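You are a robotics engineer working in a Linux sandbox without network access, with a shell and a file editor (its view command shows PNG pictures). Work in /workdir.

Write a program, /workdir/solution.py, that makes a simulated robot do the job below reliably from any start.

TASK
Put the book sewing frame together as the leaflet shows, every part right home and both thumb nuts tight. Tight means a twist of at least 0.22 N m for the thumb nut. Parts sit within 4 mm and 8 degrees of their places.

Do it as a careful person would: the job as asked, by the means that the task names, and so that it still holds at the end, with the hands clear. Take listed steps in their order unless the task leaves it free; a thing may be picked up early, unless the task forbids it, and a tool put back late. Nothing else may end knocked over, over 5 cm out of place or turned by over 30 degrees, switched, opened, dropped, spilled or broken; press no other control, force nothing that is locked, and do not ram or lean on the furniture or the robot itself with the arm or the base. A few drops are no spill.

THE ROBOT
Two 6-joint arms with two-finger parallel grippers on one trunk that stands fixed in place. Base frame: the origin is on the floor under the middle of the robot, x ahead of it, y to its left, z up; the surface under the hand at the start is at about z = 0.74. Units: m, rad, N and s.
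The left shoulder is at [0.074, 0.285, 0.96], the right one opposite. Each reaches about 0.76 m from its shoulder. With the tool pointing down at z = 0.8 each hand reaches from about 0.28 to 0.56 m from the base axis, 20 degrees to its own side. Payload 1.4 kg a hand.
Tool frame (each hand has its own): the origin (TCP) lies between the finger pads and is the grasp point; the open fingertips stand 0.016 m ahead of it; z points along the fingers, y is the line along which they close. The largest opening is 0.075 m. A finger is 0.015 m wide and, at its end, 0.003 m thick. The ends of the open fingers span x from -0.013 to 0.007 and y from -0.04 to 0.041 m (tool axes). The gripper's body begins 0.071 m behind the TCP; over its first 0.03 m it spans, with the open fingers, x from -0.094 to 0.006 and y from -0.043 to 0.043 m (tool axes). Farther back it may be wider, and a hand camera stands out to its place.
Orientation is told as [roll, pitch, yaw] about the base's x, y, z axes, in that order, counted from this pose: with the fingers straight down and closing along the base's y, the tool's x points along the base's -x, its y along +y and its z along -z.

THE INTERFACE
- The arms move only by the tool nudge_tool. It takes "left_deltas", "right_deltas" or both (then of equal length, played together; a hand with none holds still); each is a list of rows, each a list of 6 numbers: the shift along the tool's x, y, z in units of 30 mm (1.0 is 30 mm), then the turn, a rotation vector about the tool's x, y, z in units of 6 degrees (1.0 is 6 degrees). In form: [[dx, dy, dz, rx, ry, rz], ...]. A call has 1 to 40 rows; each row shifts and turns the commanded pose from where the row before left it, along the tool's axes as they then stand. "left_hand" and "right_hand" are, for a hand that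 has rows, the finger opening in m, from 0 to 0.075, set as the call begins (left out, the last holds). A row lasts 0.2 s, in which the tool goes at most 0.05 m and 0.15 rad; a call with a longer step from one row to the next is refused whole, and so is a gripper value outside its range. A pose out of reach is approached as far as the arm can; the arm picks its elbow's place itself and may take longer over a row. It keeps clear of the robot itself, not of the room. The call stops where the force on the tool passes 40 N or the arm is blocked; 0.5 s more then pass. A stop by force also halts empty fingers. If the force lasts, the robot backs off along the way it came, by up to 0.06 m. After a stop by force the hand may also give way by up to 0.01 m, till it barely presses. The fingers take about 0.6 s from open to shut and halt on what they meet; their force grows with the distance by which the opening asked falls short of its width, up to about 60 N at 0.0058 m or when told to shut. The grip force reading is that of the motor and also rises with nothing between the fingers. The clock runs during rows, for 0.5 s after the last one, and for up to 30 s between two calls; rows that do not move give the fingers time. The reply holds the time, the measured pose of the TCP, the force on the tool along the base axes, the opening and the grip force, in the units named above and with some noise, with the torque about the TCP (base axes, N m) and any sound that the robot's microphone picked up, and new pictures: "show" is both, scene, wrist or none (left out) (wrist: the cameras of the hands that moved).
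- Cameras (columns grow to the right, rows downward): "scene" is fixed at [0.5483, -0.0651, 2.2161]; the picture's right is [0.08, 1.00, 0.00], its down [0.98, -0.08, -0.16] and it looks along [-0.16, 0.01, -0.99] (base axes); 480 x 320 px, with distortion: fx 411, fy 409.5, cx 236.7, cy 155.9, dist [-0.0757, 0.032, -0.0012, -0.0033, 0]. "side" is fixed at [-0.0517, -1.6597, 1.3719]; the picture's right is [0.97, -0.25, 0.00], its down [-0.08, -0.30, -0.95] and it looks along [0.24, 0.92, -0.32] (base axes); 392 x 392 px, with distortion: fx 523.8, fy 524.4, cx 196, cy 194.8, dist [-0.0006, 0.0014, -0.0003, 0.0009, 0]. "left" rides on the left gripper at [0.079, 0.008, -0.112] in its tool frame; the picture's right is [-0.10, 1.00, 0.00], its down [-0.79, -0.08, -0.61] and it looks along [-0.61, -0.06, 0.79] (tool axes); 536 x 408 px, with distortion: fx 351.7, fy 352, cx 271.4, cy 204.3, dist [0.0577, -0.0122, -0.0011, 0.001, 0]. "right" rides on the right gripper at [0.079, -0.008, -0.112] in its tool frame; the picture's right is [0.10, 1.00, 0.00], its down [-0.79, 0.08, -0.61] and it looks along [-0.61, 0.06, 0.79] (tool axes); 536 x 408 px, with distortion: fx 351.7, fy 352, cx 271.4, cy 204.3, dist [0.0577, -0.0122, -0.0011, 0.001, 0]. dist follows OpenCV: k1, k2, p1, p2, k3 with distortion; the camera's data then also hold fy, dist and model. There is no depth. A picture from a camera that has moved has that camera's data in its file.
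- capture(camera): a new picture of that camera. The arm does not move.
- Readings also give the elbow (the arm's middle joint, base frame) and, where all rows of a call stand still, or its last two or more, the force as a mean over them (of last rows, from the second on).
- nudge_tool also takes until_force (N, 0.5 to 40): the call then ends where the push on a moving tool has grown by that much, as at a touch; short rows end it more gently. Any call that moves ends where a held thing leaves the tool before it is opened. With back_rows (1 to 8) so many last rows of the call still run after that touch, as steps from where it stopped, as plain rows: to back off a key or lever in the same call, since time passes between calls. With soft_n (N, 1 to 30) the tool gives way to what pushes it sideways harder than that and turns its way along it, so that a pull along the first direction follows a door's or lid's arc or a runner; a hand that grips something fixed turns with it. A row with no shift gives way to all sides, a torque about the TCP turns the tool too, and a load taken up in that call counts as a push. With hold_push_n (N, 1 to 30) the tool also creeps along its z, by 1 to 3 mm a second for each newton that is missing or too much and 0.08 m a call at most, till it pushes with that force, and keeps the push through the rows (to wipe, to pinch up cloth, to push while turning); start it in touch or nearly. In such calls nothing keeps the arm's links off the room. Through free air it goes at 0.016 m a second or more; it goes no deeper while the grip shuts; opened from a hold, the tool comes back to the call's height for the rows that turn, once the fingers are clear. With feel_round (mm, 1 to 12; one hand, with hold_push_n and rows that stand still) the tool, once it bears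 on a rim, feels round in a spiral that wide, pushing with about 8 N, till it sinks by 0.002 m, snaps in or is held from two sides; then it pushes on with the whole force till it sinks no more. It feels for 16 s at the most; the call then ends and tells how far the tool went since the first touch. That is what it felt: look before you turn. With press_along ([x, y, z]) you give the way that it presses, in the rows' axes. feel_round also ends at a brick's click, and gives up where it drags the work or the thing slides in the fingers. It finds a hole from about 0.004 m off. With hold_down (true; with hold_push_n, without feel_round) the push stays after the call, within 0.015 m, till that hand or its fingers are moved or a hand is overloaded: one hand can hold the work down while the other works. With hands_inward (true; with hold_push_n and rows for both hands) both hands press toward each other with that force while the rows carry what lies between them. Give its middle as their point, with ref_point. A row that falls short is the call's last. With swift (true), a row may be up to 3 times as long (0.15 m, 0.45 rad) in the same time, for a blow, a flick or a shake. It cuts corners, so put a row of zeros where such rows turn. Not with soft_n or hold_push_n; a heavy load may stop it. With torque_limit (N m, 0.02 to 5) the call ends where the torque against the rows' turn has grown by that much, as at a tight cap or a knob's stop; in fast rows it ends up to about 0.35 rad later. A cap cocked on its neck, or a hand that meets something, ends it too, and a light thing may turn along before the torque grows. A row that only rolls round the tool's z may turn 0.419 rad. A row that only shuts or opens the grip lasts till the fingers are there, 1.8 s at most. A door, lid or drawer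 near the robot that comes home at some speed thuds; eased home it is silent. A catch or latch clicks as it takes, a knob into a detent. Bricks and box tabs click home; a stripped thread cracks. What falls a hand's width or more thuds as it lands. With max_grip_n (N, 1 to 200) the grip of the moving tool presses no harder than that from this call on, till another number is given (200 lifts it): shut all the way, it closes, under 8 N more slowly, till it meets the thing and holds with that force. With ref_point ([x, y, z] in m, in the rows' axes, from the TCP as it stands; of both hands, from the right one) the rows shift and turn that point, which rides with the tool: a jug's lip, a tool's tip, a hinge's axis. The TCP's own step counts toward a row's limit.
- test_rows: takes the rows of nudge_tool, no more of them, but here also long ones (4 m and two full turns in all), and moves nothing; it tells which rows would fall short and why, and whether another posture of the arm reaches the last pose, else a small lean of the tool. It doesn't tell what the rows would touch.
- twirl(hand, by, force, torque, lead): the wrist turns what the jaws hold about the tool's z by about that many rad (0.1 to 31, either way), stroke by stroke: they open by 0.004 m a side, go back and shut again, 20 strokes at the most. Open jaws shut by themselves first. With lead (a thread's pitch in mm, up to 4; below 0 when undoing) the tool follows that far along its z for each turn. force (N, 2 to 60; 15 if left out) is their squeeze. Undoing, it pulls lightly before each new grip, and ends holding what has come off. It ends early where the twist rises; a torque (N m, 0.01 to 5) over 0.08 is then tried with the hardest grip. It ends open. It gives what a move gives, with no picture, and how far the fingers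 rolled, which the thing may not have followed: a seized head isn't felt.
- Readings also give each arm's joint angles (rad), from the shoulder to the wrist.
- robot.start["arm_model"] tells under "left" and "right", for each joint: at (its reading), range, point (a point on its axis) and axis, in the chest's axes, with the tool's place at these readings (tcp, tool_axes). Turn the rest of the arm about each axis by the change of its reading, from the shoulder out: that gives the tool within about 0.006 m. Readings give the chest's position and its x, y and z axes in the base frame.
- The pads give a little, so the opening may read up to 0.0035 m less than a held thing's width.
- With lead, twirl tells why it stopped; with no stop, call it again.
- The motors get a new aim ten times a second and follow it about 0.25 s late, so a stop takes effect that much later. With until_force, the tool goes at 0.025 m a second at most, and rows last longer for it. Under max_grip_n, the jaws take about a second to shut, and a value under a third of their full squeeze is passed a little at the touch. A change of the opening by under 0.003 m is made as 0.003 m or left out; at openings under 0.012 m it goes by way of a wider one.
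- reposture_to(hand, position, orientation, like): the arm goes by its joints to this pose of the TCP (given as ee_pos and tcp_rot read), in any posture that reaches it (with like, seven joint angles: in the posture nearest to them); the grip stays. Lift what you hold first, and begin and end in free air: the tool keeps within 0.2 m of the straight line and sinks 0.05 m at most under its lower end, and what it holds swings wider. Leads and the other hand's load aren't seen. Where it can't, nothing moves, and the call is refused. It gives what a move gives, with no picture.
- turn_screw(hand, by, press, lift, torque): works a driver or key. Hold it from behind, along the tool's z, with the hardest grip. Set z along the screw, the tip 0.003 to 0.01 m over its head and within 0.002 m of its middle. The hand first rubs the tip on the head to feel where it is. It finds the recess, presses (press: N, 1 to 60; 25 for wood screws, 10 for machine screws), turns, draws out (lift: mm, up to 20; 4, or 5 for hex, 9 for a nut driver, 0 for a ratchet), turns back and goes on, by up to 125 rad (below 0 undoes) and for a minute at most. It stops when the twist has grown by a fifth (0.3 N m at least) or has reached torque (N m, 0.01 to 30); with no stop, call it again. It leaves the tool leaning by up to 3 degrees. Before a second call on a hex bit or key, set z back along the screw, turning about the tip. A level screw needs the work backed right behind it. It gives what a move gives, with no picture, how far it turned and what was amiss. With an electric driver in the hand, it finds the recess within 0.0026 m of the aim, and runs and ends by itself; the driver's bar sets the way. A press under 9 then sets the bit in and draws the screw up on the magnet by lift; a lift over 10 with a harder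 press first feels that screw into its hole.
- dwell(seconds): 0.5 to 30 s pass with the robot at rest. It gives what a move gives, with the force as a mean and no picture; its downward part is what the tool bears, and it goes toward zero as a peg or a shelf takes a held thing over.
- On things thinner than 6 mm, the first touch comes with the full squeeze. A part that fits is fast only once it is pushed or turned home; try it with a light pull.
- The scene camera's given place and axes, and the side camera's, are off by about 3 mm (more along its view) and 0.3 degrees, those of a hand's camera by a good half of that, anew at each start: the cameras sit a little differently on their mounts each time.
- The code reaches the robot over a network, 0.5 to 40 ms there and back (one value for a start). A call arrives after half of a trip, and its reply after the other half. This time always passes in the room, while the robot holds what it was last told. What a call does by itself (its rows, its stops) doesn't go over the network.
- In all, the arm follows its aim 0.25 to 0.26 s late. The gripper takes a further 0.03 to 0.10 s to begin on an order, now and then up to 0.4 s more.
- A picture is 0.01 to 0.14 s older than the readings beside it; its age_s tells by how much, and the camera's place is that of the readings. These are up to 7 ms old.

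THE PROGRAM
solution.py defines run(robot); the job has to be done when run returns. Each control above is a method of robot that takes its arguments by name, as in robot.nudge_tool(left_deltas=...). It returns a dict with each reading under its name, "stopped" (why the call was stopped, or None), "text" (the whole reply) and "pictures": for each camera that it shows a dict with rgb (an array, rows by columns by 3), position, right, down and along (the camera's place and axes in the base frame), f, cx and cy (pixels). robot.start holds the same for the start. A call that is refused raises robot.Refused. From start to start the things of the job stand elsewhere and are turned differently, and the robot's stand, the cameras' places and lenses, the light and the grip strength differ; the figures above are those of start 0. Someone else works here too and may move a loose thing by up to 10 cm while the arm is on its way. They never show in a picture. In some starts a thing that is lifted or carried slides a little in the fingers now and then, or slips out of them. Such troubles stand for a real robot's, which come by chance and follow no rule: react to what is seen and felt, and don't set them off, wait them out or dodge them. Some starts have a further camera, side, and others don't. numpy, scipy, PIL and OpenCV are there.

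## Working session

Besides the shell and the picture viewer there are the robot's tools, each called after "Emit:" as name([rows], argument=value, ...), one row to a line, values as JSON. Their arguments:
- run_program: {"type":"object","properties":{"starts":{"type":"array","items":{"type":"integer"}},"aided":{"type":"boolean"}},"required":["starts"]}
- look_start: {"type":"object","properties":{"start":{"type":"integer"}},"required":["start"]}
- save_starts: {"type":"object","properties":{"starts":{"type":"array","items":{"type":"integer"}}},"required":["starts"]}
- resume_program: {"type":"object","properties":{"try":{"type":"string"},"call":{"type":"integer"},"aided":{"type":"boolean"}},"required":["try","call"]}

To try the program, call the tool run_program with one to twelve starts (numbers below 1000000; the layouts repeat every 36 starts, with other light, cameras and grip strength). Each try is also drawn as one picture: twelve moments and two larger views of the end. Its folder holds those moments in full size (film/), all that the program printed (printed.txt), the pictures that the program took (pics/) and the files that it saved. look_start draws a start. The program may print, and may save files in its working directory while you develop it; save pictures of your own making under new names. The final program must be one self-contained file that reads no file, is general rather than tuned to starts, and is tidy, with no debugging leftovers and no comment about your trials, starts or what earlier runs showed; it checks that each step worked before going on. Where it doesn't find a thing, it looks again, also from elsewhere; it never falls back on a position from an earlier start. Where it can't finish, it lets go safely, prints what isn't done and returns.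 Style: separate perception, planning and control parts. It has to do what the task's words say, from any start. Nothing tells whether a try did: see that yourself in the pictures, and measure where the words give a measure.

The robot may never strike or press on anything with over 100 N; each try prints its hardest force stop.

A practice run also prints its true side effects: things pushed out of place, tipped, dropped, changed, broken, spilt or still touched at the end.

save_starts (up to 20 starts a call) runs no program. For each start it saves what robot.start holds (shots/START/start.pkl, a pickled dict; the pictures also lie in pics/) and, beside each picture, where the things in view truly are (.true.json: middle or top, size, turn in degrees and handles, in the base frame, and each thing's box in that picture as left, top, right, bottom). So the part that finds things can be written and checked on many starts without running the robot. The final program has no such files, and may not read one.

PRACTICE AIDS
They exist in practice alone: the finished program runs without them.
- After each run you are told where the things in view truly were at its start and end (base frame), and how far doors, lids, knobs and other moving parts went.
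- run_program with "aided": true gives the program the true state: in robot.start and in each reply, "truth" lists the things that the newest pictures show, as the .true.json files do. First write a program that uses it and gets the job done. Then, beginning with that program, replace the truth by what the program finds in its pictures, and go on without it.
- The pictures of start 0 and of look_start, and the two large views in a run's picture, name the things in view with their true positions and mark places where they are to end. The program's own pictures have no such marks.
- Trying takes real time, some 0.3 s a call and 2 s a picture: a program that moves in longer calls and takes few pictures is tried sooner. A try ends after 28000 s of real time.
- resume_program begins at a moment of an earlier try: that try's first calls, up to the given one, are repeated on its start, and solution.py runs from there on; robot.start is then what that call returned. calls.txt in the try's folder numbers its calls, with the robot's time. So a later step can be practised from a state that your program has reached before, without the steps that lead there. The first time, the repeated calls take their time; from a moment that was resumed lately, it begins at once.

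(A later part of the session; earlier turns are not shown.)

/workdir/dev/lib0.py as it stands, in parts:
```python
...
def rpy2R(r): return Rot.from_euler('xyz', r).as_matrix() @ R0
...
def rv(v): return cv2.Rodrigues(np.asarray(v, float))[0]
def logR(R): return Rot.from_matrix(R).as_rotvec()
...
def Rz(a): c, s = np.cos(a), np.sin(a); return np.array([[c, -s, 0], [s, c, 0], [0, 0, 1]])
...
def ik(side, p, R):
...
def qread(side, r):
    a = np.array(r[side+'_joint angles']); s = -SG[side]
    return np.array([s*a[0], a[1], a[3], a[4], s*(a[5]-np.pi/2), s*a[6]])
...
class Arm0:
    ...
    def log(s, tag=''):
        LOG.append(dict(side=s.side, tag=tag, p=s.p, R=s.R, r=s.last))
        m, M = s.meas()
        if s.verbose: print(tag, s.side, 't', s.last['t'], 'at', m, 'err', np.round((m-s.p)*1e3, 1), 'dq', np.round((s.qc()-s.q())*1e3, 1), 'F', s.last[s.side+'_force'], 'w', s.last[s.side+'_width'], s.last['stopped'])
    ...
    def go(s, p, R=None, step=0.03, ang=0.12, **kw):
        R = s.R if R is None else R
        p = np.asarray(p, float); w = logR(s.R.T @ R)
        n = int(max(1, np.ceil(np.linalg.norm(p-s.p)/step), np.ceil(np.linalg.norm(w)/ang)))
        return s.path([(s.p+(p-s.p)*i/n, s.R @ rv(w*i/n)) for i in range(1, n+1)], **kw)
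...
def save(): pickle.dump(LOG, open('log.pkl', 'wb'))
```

Emit:
run_program(starts=[0])

```text
start 0: the program ran to its end; ended at 68 s after 68 calls; force stops 0; side effects: none; picture: runs/005_start0/film.png
truly, at the start (base frame, m): frame bed middle [0.442, -0.095, 0.753], turned -86.0 degrees; tape hanger middle [0.265, 0.285, 0.747], turned 130.0 degrees; tape anchor middle [0.356, 0.252, 0.773], turned -106.0 degrees; tape hanger middle [0.214, 0.211, 0.747], turned 85.0 degrees; tape anchor middle [0.331, -0.401, 0.773], turned -102.0 degrees; tape hanger middle [0.51, -0.385, 0.747], turned 166.0 degrees; tape anchor middle [0.344, -0.342, 0.773], turned -102.0 degrees; tape hanger middle [0.327, -0.184, 0.747], turned 2.0 degrees; upright middle [0.461, 0.349, 0.84], turned -106.0 degrees; height collar middle [0.391, 0.368, 0.778], turned -106.0 degrees; upright middle [0.392, -0.477, 0.84], turned -102.0 degrees; height collar middle [0.32, -0.462, 0.778], turned -102.0 degrees; crossbar middle [0.258, -0.063, 0.748], turned -89.0 degrees; thumb nut middle [0.312, 0.136, 0.749], turned 53.0 degrees; thumb nut middle [0.505, -0.3, 0.749], turned 89.0 degrees; parts stand middle [0.368, -0.409, 0.754], turned -102.0 degrees
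truly, at the end (base frame, m): frame bed middle [0.442, -0.095, 0.753], turned -86.0 degrees; tape hanger middle [0.265, 0.285, 0.747], turned 130.0 degrees; tape anchor middle [0.356, 0.252, 0.773], turned -106.0 degrees; tape hanger middle [0.214, 0.211, 0.747], turned 85.0 degrees; tape anchor middle [0.331, -0.401, 0.773], turned -102.0 degrees; tape hanger middle [0.51, -0.385, 0.747], turned 166.0 degrees; tape anchor middle [0.344, -0.342, 0.773], turned -102.0 degrees; tape hanger middle [0.327, -0.184, 0.747], turned 2.0 degrees; upright middle [0.461, 0.349, 0.84], turned -106.0 degrees; height collar middle [0.391, 0.368, 0.778], turned -106.0 degrees; upright middle [0.392, -0.477, 0.84], turned -102.0 degrees; height collar middle [0.32, -0.462, 0.778], turned -102.0 degrees; crossbar middle [0.258, -0.063, 0.748], turned -89.0 degrees; thumb nut middle [0.312, 0.136, 0.749], turned 53.0 degrees; thumb nut middle [0.505, -0.3, 0.749], turned 89.0 degrees; parts stand middle [0.368, -0.409, 0.754], turned -102.0 degrees
right t 44.9 at [ 0.4169 -0.25    0.9639] err [ 1.4 -0.  -2.2] dq [ 5.6 -4.4 -4.7 11.3 12.3  5.8] F [0.4, -0.2, -0.1] w 0.0751 None
-6 right t 45.6 at [ 0.4169 -0.2501  0.9639] err [ 3.6 -0.2  0.2] dq [ 8.9 -1.3 -1.7 17.3 18.4 12.1] F [1.2, -0.3, 0.1] w 0.0751 None
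-5 right t 46.4 at [ 0.4163 -0.2498  0.9632] err [5.2 0.1 1.9] dq [ 7.3  0.4  1.  21.2 15.6 13.8] F [1.1, -0.2, -0.6] w 0.0751 None
-4 right t 47.1 at [ 0.4147 -0.25    0.9626] err [ 5.8 -0.1  3.6] dq [ 6.4  1.8  5.8 18.  10.5  9.6] F [1.6, -0.2, 0.7] w 0.0751 None
-3 right t 47.8 at [ 0.4126 -0.2499  0.962 ] err [ 5.9 -0.   5.3] dq [ 6.5  6.   7.2 17.  12.1 12.7] F [-0.2, -0.6, -0.1] w 0.0751 None
-2 right t 48.5 at [ 0.4109 -0.2498  0.9617] err [6.4 0.1 7.3] dq [ 7.2  8.9 11.1 14.8 14.  14.4] F [0.8, -1.0, 1.4] w 0.0751 None
-1 right t 49.3 at [ 0.4088 -0.2493  0.9607] err [6.6 0.6 8.5] dq [ 6.2 11.8 12.3 13.9 12.9  7.3] F [0.1, -1.4, 0.9] w 0.0751 None
0 right t 50.0 at [ 0.4077 -0.2495  0.9605] err [ 7.7  0.5 10.5] dq [ 8.5 14.4 16.3 14.  16.4 10.5] F [0.3, 0.7, 1.3] w 0.0751 None
1 right t 50.7 at [ 0.4049 -0.2495  0.9576] err [7.2 0.6 9.8] dq [ 6.  15.9 12.2 16.  12.1 11.7] F [-0.3, -0.9, 0.8] w 0.0751 None
2 right t 51.5 at [ 0.403  -0.2491  0.9558] err [ 7.5  1.1 10.1] dq [ 6.3 14.3 16.  13.3 14.3  8.9] F [-0.6, -1.6, 1.6] w 0.0751 None
3 right t 52.4 at [ 0.4001 -0.2499  0.9526] err [6.9 0.4 9. ] dq [ 6.5 18.   7.6 19.6 11.6 11.7] F [-0.6, -0.4, 1.4] w 0.0751 None
4 right t 53.1 at [ 0.3984 -0.2495  0.9512] err [7.5 0.9 9.6] dq [ 5.6 16.1 12.8 16.3 12.1 11.5] F [0.5, -1.2, 1.0] w 0.0751 None
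5 right t 53.8 at [ 0.3958 -0.25    0.949 ] err [7.2 0.5 9.4] dq [ 7.8 16.  13.  14.4 15.2 14. ] F [0.2, -0.7, 1.0] w 0.0751 None
6 right t 54.5 at [ 0.394  -0.2497  0.9473] err [7.7 0.9 9.7] dq [ 5.7 17.2 12.7 16.7 11.7 10. ] F [-0.4, -0.9, 0.5] w 0.0751 None
7 right t 55.2 at [ 0.3914 -0.2493  0.9448] err [7.5 1.5 9.1] dq [ 4.  16.6 11.8 16.6 11.1  7.9] F [-1.0, -0.3, 1.3] w 0.0751 None
 right t 55.9 at [ 0.391  -0.2495  0.9446] err [7.1 1.3 8.9] dq [ 3.5 16.  12.1 14.5  9.   6.3] F [1.1, -0.8, 0.8] w 0.0751 None
 right t 56.6 at [ 0.3909 -0.2495  0.9445] err [7.  1.3 8.8] dq [ 3.5 16.3 11.4 14.9  9.   6.3] F [0.5, -0.4, 1.6] w 0.0751 None
 right t 57.4 at [ 0.3909 -0.2498  0.9445] err [7.  1.  8.8] dq [ 4.6 14.8 13.3 12.6  9.8  7.2] F [0.0, 0.0, 1.0] w 0.0751 None
dwell right t 67.9 at [ 0.39   -0.2494  0.9435] err [6.1 1.4 7.8] dq [ 2.8 13.7 11.3 11.6  9.2  6.2] F [0.8, -1.0, 0.8] w 0.0751 None
```

```bash
cd /workdir; head -34 runs/005_start0/printed.txt | cut -c1-700 | grep -v '^left_\|^right_\|^chest'; ls runs/005_start0; python3 -c "import matplotlib" ; cd dev; python3 -c "
from lib0 import *
L=pickle.load(open('../runs/005_start0/log.pkl','rb'))
q0=None
for e in L[6:50]:
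    qc=ik('right',e['p'],e['R']); q=qread('right',e['r'])
    if q0 is None: q0=qc
    print(e['tag'],np.round((qc-q)*1e3), np.round((q-q0)*1e3))
"
```

```text
{'stopped': None, 'text': 'every row is in reach', 'every row is in reach': '', 'pictures': {}}
{'stopped': None, 'text': 'right hand would fall short: row 2 (row 2: joint 4 at its end (1 is at the shoulder); short by 0.47 m and 0.0 rad; no clear posture reaches the last pose from here)', 'right hand would fall short': 'row 2 (row 2: joint 4 at its end (1 is at the shoulder); short by 0.47 m and 0.0 rad; no clear posture reaches the last pose from here)', 'pictures': {}}
 right t 0.8 at [ 0.3297 -0.2176  0.9626] err [ 0.  -0.2  0. ] dq [ 0.6  0.2 -0.2  0.   0.   0.6] F [0.4, 0.1, 1.5] w 0.0751 None
 right t 1.5 at [ 0.3297 -0.2176  0.9626] err [ 0.  -0.2  0. ] dq [ 0.6  0.2 -0.2  0.   0.   0.6] F [0.3, 0.4, 0.0] w 0.0751 None
sync right t 2.3 at [ 0.3843 -0.2464  0.9455] err [-15.7   3.6  -4.5] dq [ -7.6 -18.4  16.4 -80.7  14.6 -25.1] F [2.3, 0.0, 1.1] w 0.0751 None
t: 2.3
 right t 3.0 at [ 0.3998 -0.2464  0.948 ] err [-0.2  3.6 -2. ] dq [ -5.7 -17.   14.1 -14.2   7.3  -9.1] F [2.7, 0.1, 0.7] w 0.0751 None
 right t 3.8 at [ 0.3998 -0.2464  0.948 ] err [-0.2  3.6 -2. ] dq [ -5.7 -17.   14.1 -14.2   7.7  -8.1] F [2.5, 1.0, 1.2] w 0.0751 None
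 right t 4.5 at [ 0.3997 -0.2465  0.948 ] err [-0.3  3.5 -2. ] dq [ -5.4 -16.6  13.6 -14.1   7.8  -7.9] F [1.4, 0.8, 1.1] w 0.0751 None
dwell right t 15.0 at [ 0.3991 -0.247   0.9476] err [-0.9  3.  -2.4] dq [ -4.6 -16.1  12.  -15.    7.   -8.2] F [3.3, 0.0, 0.6] w 0.0751 None
1 right t 15.7 at [ 0.3989 -0.247   0.9476] err [ 1.2  3.1 -0.2] dq [ -1.7 -12.4  14.1  -8.9  13.   -2.3] F [2.1, -0.3, 0.6] w 0.0751 None
2 right t 16.4 at [ 0.3987 -0.2477  0.9469] err [3.2 2.5 1.2] dq [ -0.1 -10.4  15.8  -2.6  12.1   3.2] F [2.3, 0.7, 1.5] w 0.0751 None
3 right t 17.1 at [ 0.3974 -0.248   0.9457] err [4.2 2.3 2.1] dq [ 0.6 -7.4 14.8  2.4 12.7  8.6] F [2.4, -0.1, 1.5] w 0.0751 None
4 right t 17.8 at [ 0.3973 -0.2488  0.9454] err [6.4 1.6 3.8] dq [ 3.6 -3.5 15.6  9.9 12.7 10. ] F [2.1, -0.1, 0.8] w 0.0751 None
5 right t 18.6 at [ 0.3952 -0.2496  0.9433] err [6.6 0.9 3.7] dq [ 5.4 -0.5 11.5 14.8 12.8 12.5] F [1.5, -0.1, 0.9] w 0.0751 None
6 right t 19.3 at [ 0.3938 -0.25    0.9425] err [7.5 0.6 4.9] dq [ 8.   1.6 13.4 15.8 14.5  9.2] F [1.1, -1.2, 0.4] w 0.0751 None
calls.txt
film
film.png
log.pkl
pics
printed.txt
solution.py
dwell [ -4. -15.  11. -14.   7.  -7.] [  4.  15. -11.  14.  -7.   7.]
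1 [ -2. -12.  14.  -8.  13.  -3.] [  5.  15. -11.  14.  -7.   9.]
2 [ 1. -9. 15. -2. 12.  3.] [ 5. 15. -9. 14.  0.  9.]
3 [ 0. -6. 13.  4. 13.  9.] [ 9. 15. -4. 14.  5.  9.]
4 [ 3. -3. 16.  9. 12.  8.] [ 9. 15. -4. 15. 12. 16.]
5 [ 6. -0. 12. 15. 13. 13.] [ 9. 15.  3. 15. 17. 17.]
6 [ 7.  1. 13. 15. 15. 10.] [11. 17.  5. 21. 21. 26.]
7 [ 5.  4. 15. 16. 11.  9.] [16. 17.  6. 26. 31. 33.]
8 [ 6.  7. 11. 19. 15. 10.] [18. 17. 13. 29. 33. 38.]
9 [ 6. 10.  5. 19. 12. 11.] [21. 17. 22. 35. 42. 43.]
10 [ 5. 13.  8. 18. 11. 10.] [25. 17. 22. 42. 49. 50.]
11 [ 7. 15. 11. 18. 16. 12.] [26. 18. 22. 48. 50. 54.]
12 [ 6. 16. 12. 20. 15. 15.] [30. 20. 24. 52. 57. 57.]
11 [ 3. 11.  9.  9.  7.  5.] [30. 22. 24. 57. 59. 61.]
10 [ 0.  8.  6.  3.  1. -1.] [30. 22. 24. 57. 59. 61.]
9 [-1.  5.  3. -3. -3. -7.] [28. 22. 24. 57. 57. 61.]
8 [-2.  2.  2. -9. -8. -9.] [26. 22. 22. 57. 56. 57.]
7 [ -5.  -1.  -1. -15. -14. -15.] [26. 22. 22. 57. 56. 57.]
6 [ -7.  -2.  -4. -18. -13.  -9.] [25. 20. 22. 54. 49. 45.]
5 [ -6.  -5.  -7. -17. -14.  -8.] [21. 20. 22. 47. 44. 38.]
4 [ -9.  -8. -10. -18. -16. -11.] [21. 20. 22. 42. 40. 35.]
3 [ -7. -11. -13. -17. -12. -10.] [16. 20. 22. 35. 30. 28.]
2 [-10. -14. -16. -16. -16. -12.] [16. 20. 22. 28. 28. 24.]
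1 [ -8. -17. -19. -15. -15. -13.] [11. 20. 22. 21. 21. 19.]
0 [ -4. -20. -13. -19. -12. -14.] [ 4. 20. 13. 19. 12. 14.]
-1 [ -7. -21. -16. -14. -11.  -9.] [ 4. 18. 13.  8.  5.  3.]
-2 [ -4. -21. -19. -13. -10. -10.] [-2. 15. 13.  1. -2. -2.]
-3 [ -7. -22. -19. -18. -14. -13.] [-2. 13. 10.  0. -4. -5.]
-4 [ -7. -25. -15. -20. -13. -13.] [ -5.  13.   3.  -4. -11. -11.]
-5 [ -5. -25. -13. -21.  -9.  -5.] [-10.  10.  -2.  -9. -21. -25.]
-6 [ -6. -17. -16. -16. -11. -10.] [-12.  -1.  -2. -20. -25. -26.]
-7 [ -9. -20. -17. -19. -14. -14.] [-12.  -1.  -4. -23. -28. -28.]
-8 [ -5. -23. -15. -21.  -9.  -8.] [-19.  -1.  -9. -27. -39. -40.]
-9 [ -8. -23. -16. -22. -15. -12.] [-19.  -4. -11. -32. -39. -42.]
-10 [ -6. -17. -19. -14. -13.  -9.] [-24. -13. -11. -46. -47. -51.]
-11 [ -7. -20. -15. -17. -15. -10.] [-26. -13. -18. -49. -51. -56.]
-12 [ -1. -21. -18. -19.  -9.  -6.] [-35. -15. -18. -53. -63. -66.]
-11 [ -2. -18. -15. -12.  -1.   2.] [-31. -15. -18. -54. -65. -68.]
-10 [  1. -15. -12.  -6.   5.   6.] [-31. -15. -18. -54. -65. -66.]
-9 [  3. -12.  -9.  -0.   9.  12.] [-30. -15. -18. -54. -63. -66.]
-8 [ 6. -9. -6.  5. 15. 10.] [-30. -15. -18. -53. -63. -58.]
-7 [ 5. -6. -3. 11. 12.  5.] [-26. -15. -18. -53. -54. -47.]
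-6 [ 8. -3. -0. 17. 16. 11.] [-26. -15. -18. -53. -52. -47.]
-5 [ 8. -0.  3. 19. 15. 14.] [-23. -15. -18. -49. -45. -44.]Traceback (most recent call last):
  File "<string>", line 1, in <module>
    import matplotlib
ModuleNotFoundError: No module named 'matplotlib'
```

```bash
cd /workdir
cat > dev/e3.py <<'EOF'
def run(robot):
    A = Arm0(robot, 'right'); L = Arm0(robot, 'left'); A.verbose = L.verbose = False
    L.go([0.25, 0.4, 1.0], rpy2R([0, -0.3, 0]))
    def view(t, rpy, off, via=True):
        R = rpy2R(rpy); p = np.array(t) - R @ off
        if via:
            A.go([A.p[0], A.p[1], 0.975]); A.go([p[0], p[1], 0.975], R)
        A.go(p, R, still=1, show='wrist', tag='view')
    view([0.405, -0.10, 0.766], [0, -0.3, 0], [0.01, 0, 0.14])
    view([0.41, -0.19, 0.766], [0, -0.1, 0], [0.03, 0, 0.035], False)
    view([0.40, -0.0, 0.766], [0, -0.1, 0], [0.03, 0, 0.035], False)
    view([0.327, -0.184, 0.75], [0, 0, 0], [0.03, 0, 0.035], False)
    view([0.327, -0.184, 0.75], [0, -0.6, 0], [0.03, 0, 0.025], False)
    view([0.258, -0.063, 0.756], [0, 0, 0], [0.02, 0, 0.14])
    view([0.258, -0.15, 0.756], [0, 0.1, 0], [0.03, 0, 0.035], False)
    view([0.505, -0.3, 0.758], [0, -0.1, 0], [0.03, 0, 0.035])
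    view([0.338, -0.37, 0.79], [0, -0.6, -0.2], [0.03, 0, 0.02])
    view([0.338, -0.37, 0.79], [0, 0.2, -0.2], [0.03, 0, 0.03], False)
    view([0.32, -0.462, 0.79], [0, -0.7, -0.2], [0.0, 0, 0.05])
    view([0.392, -0.477, 0.80], [0, -0.8, -0.2], [0.0, 0, 0.07], False)
    view([0.392, -0.477, 0.90], [0, -0.9, -0.2], [0.0, 0, 0.06], False)
    view([0.392, -0.477, 0.93], [0, -0.3, -0.2], [0.02, 0, 0.03])
    save()
EOF
cat dev/lib0.py dev/e3.py > solution.py
cat > dev/mont.py <<'EOF'
import sys,glob
from PIL import Image, ImageDraw
def mont(fs,out='/workdir/v/a.png',cols=3,crop=None,scale=1,rot=True):
    ims=[]
    for f in fs:
        im=Image.open(f).convert('RGB')
        if crop: im=im.crop(crop)
        if rot: im=im.rotate(180)
        if scale!=1: im=im.resize((int(im.width*scale),int(im.height*scale)),Image.BICUBIC)
        ImageDraw.Draw(im).text((2,2),f.split('/')[-1][:-4],fill=(255,255,0))
        ims.append(im)
    w=max(i.width for i in ims);h=max(i.height for i in ims)
    W=Image.new('RGB',(w*min(cols,len(ims)),h*((len(ims)+cols-1)//cols)))
    for i,im in enumerate(ims): W.paste(im,((i%cols)*w,(i//cols)*h))
    W.save(out)
EOF
```

```text
(no output)
```

Emit:
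run_program(starts=[0], aided=true)

```text
start 0: the program ran to its end; ended at 46 s after 27 calls; force stops 0; side effects: none; picture: runs/006_start0/film.png
truly, at the start (base frame, m): frame bed middle [0.442, -0.095, 0.753], turned -86.0 degrees; tape hanger middle [0.265, 0.285, 0.747], turned 130.0 degrees; tape anchor middle [0.356, 0.252, 0.773], turned -106.0 degrees; tape hanger middle [0.214, 0.211, 0.747], turned 85.0 degrees; tape anchor middle [0.331, -0.401, 0.773], turned -102.0 degrees; tape hanger middle [0.51, -0.385, 0.747], turned 166.0 degrees; tape anchor middle [0.344, -0.342, 0.773], turned -102.0 degrees; tape hanger middle [0.327, -0.184, 0.747], turned 2.0 degrees; upright middle [0.461, 0.349, 0.84], turned -106.0 degrees; height collar middle [0.391, 0.368, 0.778], turned -106.0 degrees; upright middle [0.392, -0.477, 0.84], turned -102.0 degrees; height collar middle [0.32, -0.462, 0.778], turned -102.0 degrees; crossbar middle [0.258, -0.063, 0.748], turned -89.0 degrees; thumb nut middle [0.312, 0.136, 0.749], turned 53.0 degrees; thumb nut middle [0.505, -0.3, 0.749], turned 89.0 degrees; parts stand middle [0.368, -0.409, 0.754], turned -102.0 degrees
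truly, at the end (base frame, m): frame bed middle [0.442, -0.095, 0.753], turned -86.0 degrees; tape hanger middle [0.265, 0.285, 0.747], turned 130.0 degrees; tape anchor middle [0.356, 0.252, 0.773], turned -106.0 degrees; tape hanger middle [0.214, 0.211, 0.747], turned 85.0 degrees; tape anchor middle [0.331, -0.401, 0.773], turned -102.0 degrees; tape hanger middle [0.51, -0.385, 0.747], turned 166.0 degrees; tape anchor middle [0.344, -0.342, 0.773], turned -102.0 degrees; tape hanger middle [0.327, -0.184, 0.747], turned 2.0 degrees; upright middle [0.461, 0.349, 0.84], turned -106.0 degrees; height collar middle [0.391, 0.368, 0.778], turned -106.0 degrees; upright middle [0.392, -0.477, 0.84], turned -102.0 degrees; height collar middle [0.32, -0.462, 0.778], turned -102.0 degrees; crossbar middle [0.258, -0.063, 0.748], turned -89.0 degrees; thumb nut middle [0.312, 0.136, 0.749], turned 53.0 degrees; thumb nut middle [0.505, -0.3, 0.749], turned 89.0 degrees; parts stand middle [0.368, -0.409, 0.754], turned -102.0 degrees
```

```bash
cd /workdir/dev; python3 -c "
from mont import *
fs=sorted(glob.glob('../runs/006_start0/pics/*right.png'))[1:]
mont(fs[:8],'../v/a.png'); mont(fs[8:],'../v/b.png')
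"
```

```text
(no output)
```

View /workdir/v/a.png

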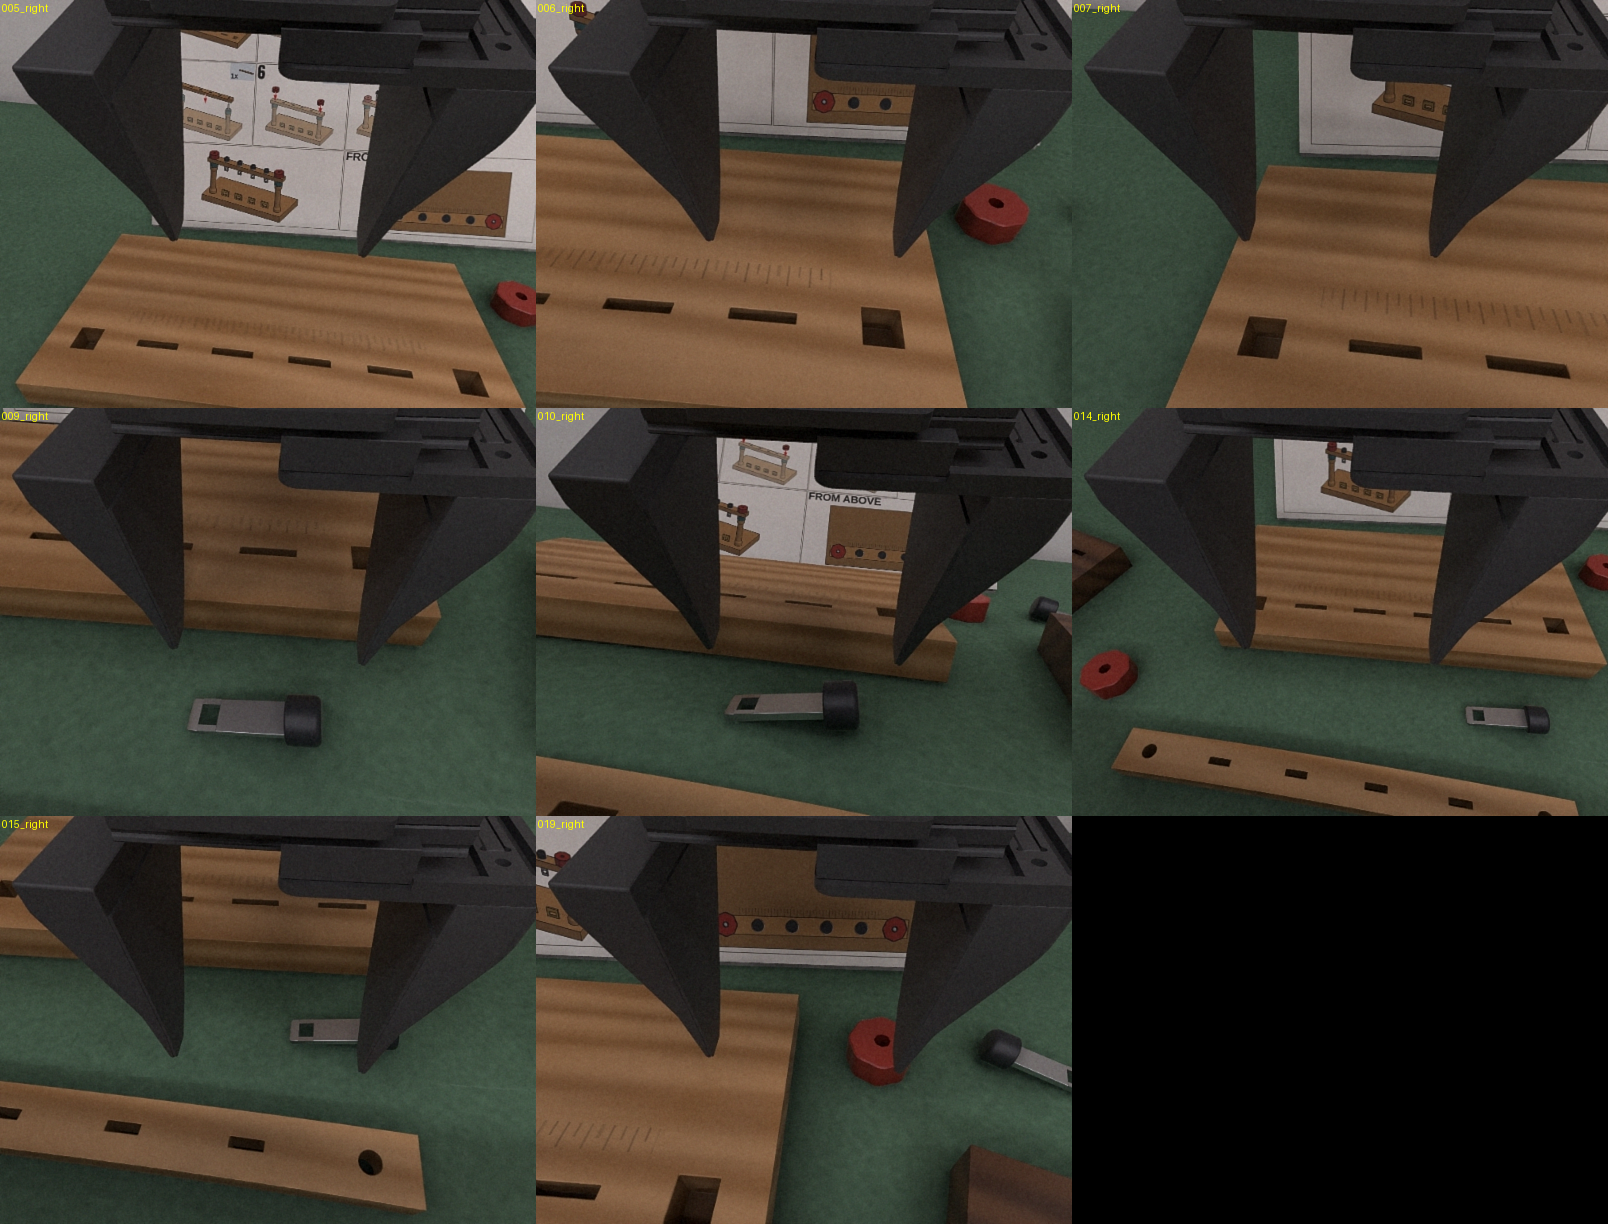

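View /workdir/v/b.png

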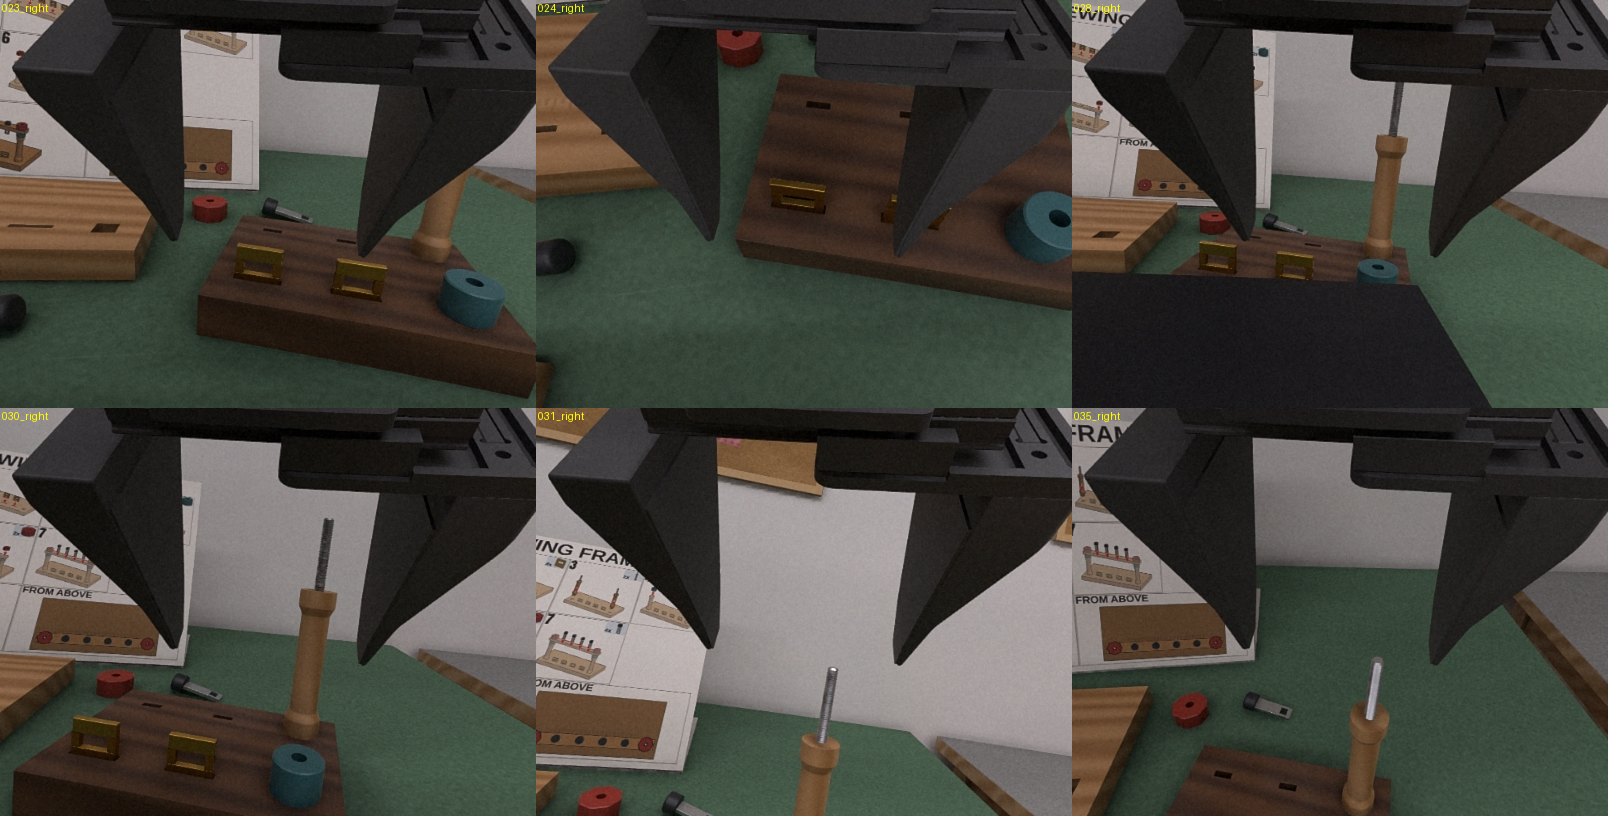

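```bash
cd /workdir/dev; cat > vis0.py <<'EOF'
from lib0 import *
from scipy.optimize import least_squares
from scipy.ndimage import map_coordinates, gaussian_filter1d
def K(pic): return np.array([[pic['f'],0,pic['cx']],[0,pic['fy'],pic['cy']],[0,0,1]])
def camT(pic):
    R=np.array([pic['right'],pic['down'],pic['along']]).T
    u,_,v=np.linalg.svd(R); return np.array(pic['position']),u@v
def proj(pic,X,T=None):
    p,R=T or camT(pic); Y=(np.asarray(X)-p)@R
    x,y=Y[...,0]/Y[...,2],Y[...,1]/Y[...,2]; k1,k2,p1,p2,k3=pic['dist']; r=np.minimum(x*x+y*y,2)
    d=1+k1*r+k2*r*r
    return np.stack([pic['f']*(x*d+2*p1*x*y+p2*(r+2*x*x))+pic['cx'],pic['fy']*(y*d+p1*(r+2*y*y)+2*p2*x*y)+pic['cy']],-1)
def ray(pic,uv,T=None):
    p,R=T or camT(pic); n=cv2.undistortPoints(np.array(uv,float).reshape(-1,1,2),K(pic),np.array(pic['dist'])).reshape(-1,2)
    return p,np.c_[n,np.ones(len(n))]@R.T
def onz(pic,uv,z,T=None):
    p,d=ray(pic,uv,T); return p+d*((z-p[2])/d[:,2])[:,None]
def un(u,v): return (535-u,407-v)
def rect(pic,T,o,ex,ey,w,h,res):
    a,b=np.meshgrid(np.arange(-w/2,w/2,res),np.arange(-h/2,h/2,res))
    uv=proj(pic,np.array(o)+a[...,None]*ex+b[...,None]*ey,T).astype(np.float32)
    return cv2.remap(pic['rgb'],uv[...,0],uv[...,1],cv2.INTER_CUBIC)
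def seg(a,b,n,m=0.12):
    a,b=np.array(a,float),np.array(b,float); t=np.linspace(m,1-m,n)[:,None]
    return np.c_[a+(b-a)*t,np.tile((b-a)/np.linalg.norm(b-a),(n,1))]
def box(cx,cy,w,h,z,nx,ny,m=0.15):
    c=[(cx-w/2,cy-h/2,z),(cx+w/2,cy-h/2,z),(cx+w/2,cy+h/2,z),(cx-w/2,cy+h/2,z)]
    return np.vstack([seg(c[i],c[(i+1)%4],[nx,ny][i%2],m) for i in range(4)])
def circ(cx,cy,r,z,n):
    t=np.arange(n)*2*np.pi/n
    return np.c_[cx+r*np.cos(t),cy+r*np.sin(t),np.full(n,z),-np.sin(t),np.cos(t),np.zeros(n)]
def fmask(pic):
    m=np.zeros((408,536),np.uint8)
    P=[(100,0),(8,68),(170,246),(188,240),(186,36),(276,42),(276,80),(372,92),(354,260),(368,262),(535,128),(535,0)]
    cv2.fillPoly(m,[np.array([un(*p) for p in P])],1); return m
def search(pic,E,T,w):
    uv=proj(pic,E[:,:3],T); t=proj(pic,E[:,:3]+1e-4*E[:,3:6],T)-uv; t/=np.linalg.norm(t,axis=1)[:,None]; n=np.c_[t[:,1],-t[:,0]]
    s=np.arange(-w-2,w+2.01,0.25); im=pic['rgb'].astype(np.float32); pr=0
    for k in (-1.5,-.5,.5,1.5):
        P=(uv[:,None]+n[:,None]*s[None,:,None]+k*t[:,None]).astype(np.float32)
        pr=pr+cv2.remap(im,P[...,0],P[...,1],cv2.INTER_CUBIC)/4
    g=np.linalg.norm(gaussian_filter1d(pr,3,axis=1,order=1),axis=2)*4; g[:,:8]=0;g[:,-8:]=0
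    i=g.argmax(1); r=np.arange(len(i)); a,b,c=g[r,i-1],g[r,i],g[r,np.minimum(i+1,len(s)-1)]
    d=s[i]+0.25*0.5*(a-c)/np.minimum(a-2*b+c,-1e-6)
    ok=(b>3)&(uv[:,0]>3)&(uv[:,0]<532)&(uv[:,1]>3)&(uv[:,1]<404)&(a>0)&(c>0)&((E[:,:3]-T[0])@T[1][:,2]>0.02)
    ok[ok]&=fmask(pic)[uv[ok,1].astype(int),uv[ok,0].astype(int)]==0
    return uv+n*d[:,None],n,ok
def pert(T,x): return T[0]+x[:3],rv(x[3:6])@T[1]
def draw(pic,uv,sc=2,col=(255,255,0),im=None):
    if im is None: im=cv2.resize(pic['rgb'],None,fx=sc,fy=sc,interpolation=cv2.INTER_CUBIC)
    for u,v in uv:
        if abs(u)<2000 and abs(v)<2000: cv2.circle(im,(int(round((u+.5)*sc-.5)),int(round((v+.5)*sc-.5))),1,col,-1)
    return im
def wr(im,f='a'): cv2.imwrite(f'/workdir/v/{f}.png',im[...,::-1])
def place(E,x,y,yaw):
    R=Rz(yaw); return np.c_[E[:,:3]@R.T+[x,y,0],E[:,3:6]@R.T]
EOF
cat > g1.py <<'EOF'
from vis0 import *
L=[e for e in pickle.load(open('../runs/006_start0/log.pkl','rb')) if e['tag']=='view']
pics=[e['r']['pictures']['right'] for e in L]
for e,p in zip(L[:3],pics):
    tp,tR=np.array(e['r']['right_ee_pos']),rpy2R(e['r']['right_tcp_rot']); c,R=camT(p)
    print(tR.T@(c-tp),logR(tR.T@R))
def bed(g):
    E=[box(0,0,.32,.15,.766,60,30,.02)]
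    for s in(-1,1): E.append(box(s*g[1],g[0],g[2],g[3],.766,6,6))
    for k in(-1.5,-.5,.5,1.5): E.append(box(k*g[4],g[7],g[5],g[6],.766,8,1,.3))
    return place(np.vstack(E),.442,-.095,np.radians(-86))
g0=np.array([-.04,.13,.019,.019,.05,.029,.005,-.04])
def W(x,y): return Rz(np.radians(-86))@[x,y,.766]+[.442,-.095,0]
pts={0:[((-.16,.075),(122,234)),((.16,.075),(455,263)),((-.16,-.075),(16,381)),((-.13,-.04),(88,338)),((.13,-.04),(470,382))],
1:[((.13,-.04),(883-536,327)),((.075,-.04),(762-536,316)),((.025,-.04),(638-536,305))],
2:[((-.13,-.04),(1262-1072,337)),((-.075,-.04),(1385-1072,349)),((-.025,-.04),(1527-1072,366)),((-.16,.075),(1268-1072,165))]}
Ts={}
for i,P in pts.items():
    X=np.array([W(*a) for a,b in P]);U=np.array([un(*b) for a,b in P]);T=camT(pics[i])
    x0=np.zeros(6) if i==0 else xa
    r=least_squares(lambda x:np.r_[(proj(pics[i],X,pert(T,x))-U).ravel(),(x-x0)/[.01,.01,.01,.02,.02,.02]],x0)
    if i==0: xa=r.x
    print(i,r.x,r.fun.round(1)); Ts[i]=r.x
x=np.r_[g0,np.concatenate(list(Ts.values()))]
for w in (6,4,3,2,2,2):
    M=[search(pics[i],bed(x),pert(camT(pics[i]),x[8+6*i:]),w) for i in Ts]
    def f(x): return np.concatenate([((proj(pics[i],bed(x)[:,:3],pert(camT(pics[i]),x[8+6*i:]))-m[0])*m[1]).sum(1)[m[2]] for i,m in zip(Ts,M)])
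    r=least_squares(f,x,loss='cauchy',f_scale=w/5,x_scale=.001); x=r.x; print(x[:8]*1e3,np.median(abs(r.fun)))
print(x[8:].reshape(-1,6)*1e3)
wr(np.vstack([draw(pics[i],proj(pics[i],bed(x)[:,:3],pert(camT(pics[i]),x[8+6*i:])))[:400] for i in Ts]))
EOF
python3 g1.py
```

```text
[ 0.079  -0.0072 -0.1127] [-0.5317 -0.4861  1.4141]
[ 0.0788 -0.0077 -0.1125] [-0.5315 -0.4862  1.4133]
[ 0.0791 -0.0075 -0.1127] [-0.5321 -0.4858  1.4136]
0 [-0.0061 -0.0047 -0.0037  0.0012 -0.0232  0.0739] [-0.1  0.8 -0.5 -0.2  1.7 -1.3 -2.5  0.5  0.9  0.5 -0.6 -0.5 -0.4  0.1 -1.2  3.7]
1 [-0.0037  0.0085 -0.002  -0.0465 -0.0271  0.0409] [-1.9 -0.2  4.1  0.8 -2.1 -0.5  0.2  1.3  0.2 -2.4 -0.2 -1.7]
2 [-0.0002 -0.0173 -0.0039  0.0765 -0.0126  0.1009] [ 2.4  1.2 -4.8 -0.7  2.1 -0.2  0.3 -0.3  0.6 -1.3 -0.   3.8  0.5  1.3]
[-39.9456 131.9462  16.9896  16.7805  53.9457  29.3717   5.0978 -39.9264] 0.06906236778304986
[-39.9843 131.9519  16.9962  16.7632  53.9579  29.3666   5.1005 -39.9785] 0.07277902929412305
[-39.9778 131.9531  16.9952  16.7617  53.9568  29.3657   5.1009 -39.9747] 0.07167128630164155
[-39.9778 131.9528  16.9941  16.7607  53.9571  29.3659   5.105  -39.9775] 0.07025793510532771
[-39.9779 131.9529  16.994   16.76    53.957   29.3666   5.1051 -39.9778] 0.06961619664811448
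[-39.9779 131.9528  16.9939  16.7602  53.9583  29.364    5.1051 -39.9778] 0.06969406524057396
[[ -5.0635  -4.9757  -1.2612  -0.7409 -16.3861  72.9036]
 [ -3.212   -4.8802  -3.0948   6.2775 -29.9528  65.4037]
 [ -3.4055  -4.1583  -4.2978  21.9899 -28.934   76.5125]]
```

View /workdir/v/a.png

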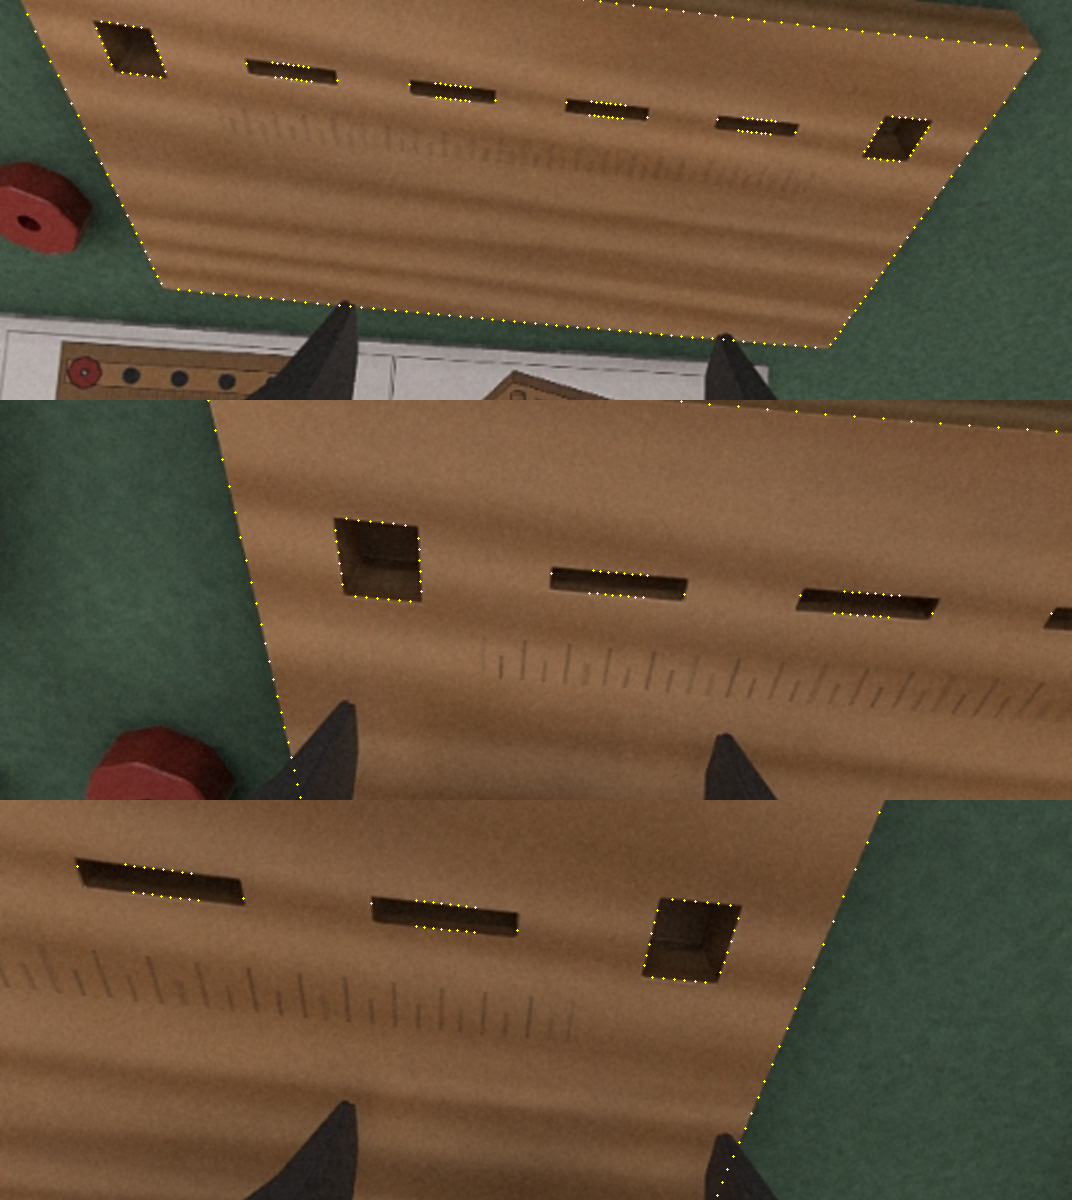

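```bash
cd /workdir/dev; cat > g2.py <<'EOF'
from vis0 import *
L=[e for e in pickle.load(open('../runs/006_start0/log.pkl','rb')) if e['tag']=='view']
pics=[e['r']['pictures']['right'] for e in L]
def bed():
    E=[box(0,0,.32,.15,.766,60,30,.02)]
    for s in(-1,1): E.append(box(s*.132,-.04,.017,.017,.766,6,6))
    for k in(-1.5,-.5,.5,1.5): E.append(box(k*.054,-.04,.0294,.0052,.766,8,1,.3))
    E.append(seg([-.16,-.075,.74],[.16,-.075,.74],60,.02))
    return place(np.vstack(E),.442,-.095,np.radians(-86))
def stand(g):
    E=[box(0,0,.18,.125,.768,50,40,.03),seg([-.09,-.0625,.74],[.09,-.0625,.74],40,.02),seg([-.09,-.0625,.74],[-.09,-.0625,.768],8)]
    return place(np.vstack(E),*g[:3])
def bar(g):
    E=[box(0,0,.304,.028,.756,80,8,.03)]
    for s in(-1,1): E.append(circ(s*.132,0,g[3],.756,16))
    for k in(-1.5,-.5,.5,1.5): E.append(box(k*.054,0,g[4],g[5],.756,6,2,.3))
    return place(np.vstack(E),*g[:3])
def model(x): return np.vstack([bed(),stand(x),bar(x[3:])])
ids=[0,3,4,5,6,7,8,9,11]
x=np.r_[.368,-.409,np.radians(-102),.258,-.063,np.radians(-89),.005,.0155,.0055,np.tile([-.004,-.005,-.003,0.003,-.022,.07],len(ids))];n=9
x0=x.copy()
for w in (10,8,6,6,4,3,2,2,2):
    E=model(x)
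    M=[search(pics[j],E,pert(camT(pics[j]),x[n+6*i:]),w) for i,j in enumerate(ids)]
    def f(x):
        E=model(x)
        return np.concatenate([((proj(pics[j],E[m[2],:3],pert(camT(pics[j]),x[n+6*i:]))-m[0][m[2]])*m[1][m[2]]).sum(1) for i,(j,m) in enumerate(zip(ids,M))]+[(x-x0)*20,(x-x0)[:n]*(3000 if w>4 else 0)])
    r=least_squares(f,x,loss='cauchy',f_scale=w/5,x_scale=.001,max_nfev=15); x=r.x; print(x[:n]*1e3,np.median(abs(r.fun)))
print(x[n:].reshape(-1,6)*1e3)
T={j:pert(camT(pics[j]),x[n+6*i:]) for i,j in enumerate(ids)}
pickle.dump((pics,T,x[:n]),open('g2.pkl','wb'))
E=model(x)
ims=[draw(pics[j],proj(pics[j],E[(E[:,:3]-T[j][0])@T[j][1][:,2]>.02,:3],T[j])[::2],1)[::-1,::-1][150:] for j in ids]
wr(np.vstack([np.hstack(ims[i:i+3]) for i in (0,3,6)]))
EOF
python3 g2.py
```

```text
[  367.6172  -409.2654 -1780.0588   257.1387   -63.8878 -1554.7825     3.4036    15.1604     4.7524] 0.633736091640567
[  369.1187  -409.292  -1780.1623   257.4456   -64.2103 -1554.1052     4.7961    15.2778     4.6032] 0.29757089477531895
[  369.0426  -409.0808 -1780.107    257.8061   -64.4251 -1553.4165     4.7949    15.2686     4.7007] 0.20198909247024927
[  369.1003  -409.1488 -1780.1095   257.8014   -64.4316 -1553.4308     4.7903    15.2687     4.6984] 0.19745937326560112
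[  371.0305  -410.2642 -1766.0187   258.157    -64.3348 -1554.464      4.7772    15.1723     4.692 ] 0.14748332089251237
[  370.9799  -410.2064 -1767.0843   258.3245   -64.4579 -1553.9654     4.7775    15.1565     4.7073] 0.13185751997932368
[  370.9259  -410.158  -1767.3786   258.4366   -64.5096 -1553.9729     4.7692    15.1406     4.7155] 0.12185616416184769
[  370.9324  -410.156  -1767.2934   258.4437   -64.5061 -1553.949      4.773     15.1427     4.7172] 0.12153154306958223
[  370.9184  -410.1469 -1767.4914   258.4441   -64.5041 -1553.9563     4.7724    15.1419     4.7171] 0.121241052282367
[[ -5.0858  -4.9746  -1.2233  -0.7497 -16.3397  72.887 ]
 [ -2.1551  -7.6151   6.921   28.2559  23.4452  76.2226]
 [ -4.3442  -7.2422   0.672  -20.0527  -5.9352  67.4606]
 [ -4.5008  -4.8842  -2.5052  16.7557 -17.6248  68.8493]
 [ -4.3299  -4.6189  -2.6566  19.5039 -24.295   65.867 ]
 [ -3.5408  -5.6861  -1.739   10.8398 -21.3835  73.8365]
 [ -5.1352  -9.3471   0.9526 -20.8522 -11.1722  72.4417]
 [ -1.8858  -9.6535  -5.2461  23.9691 -50.7841  76.9593]
 [ -3.2661   9.3653  10.3602 -52.1712   1.0854  57.266 ]]
```

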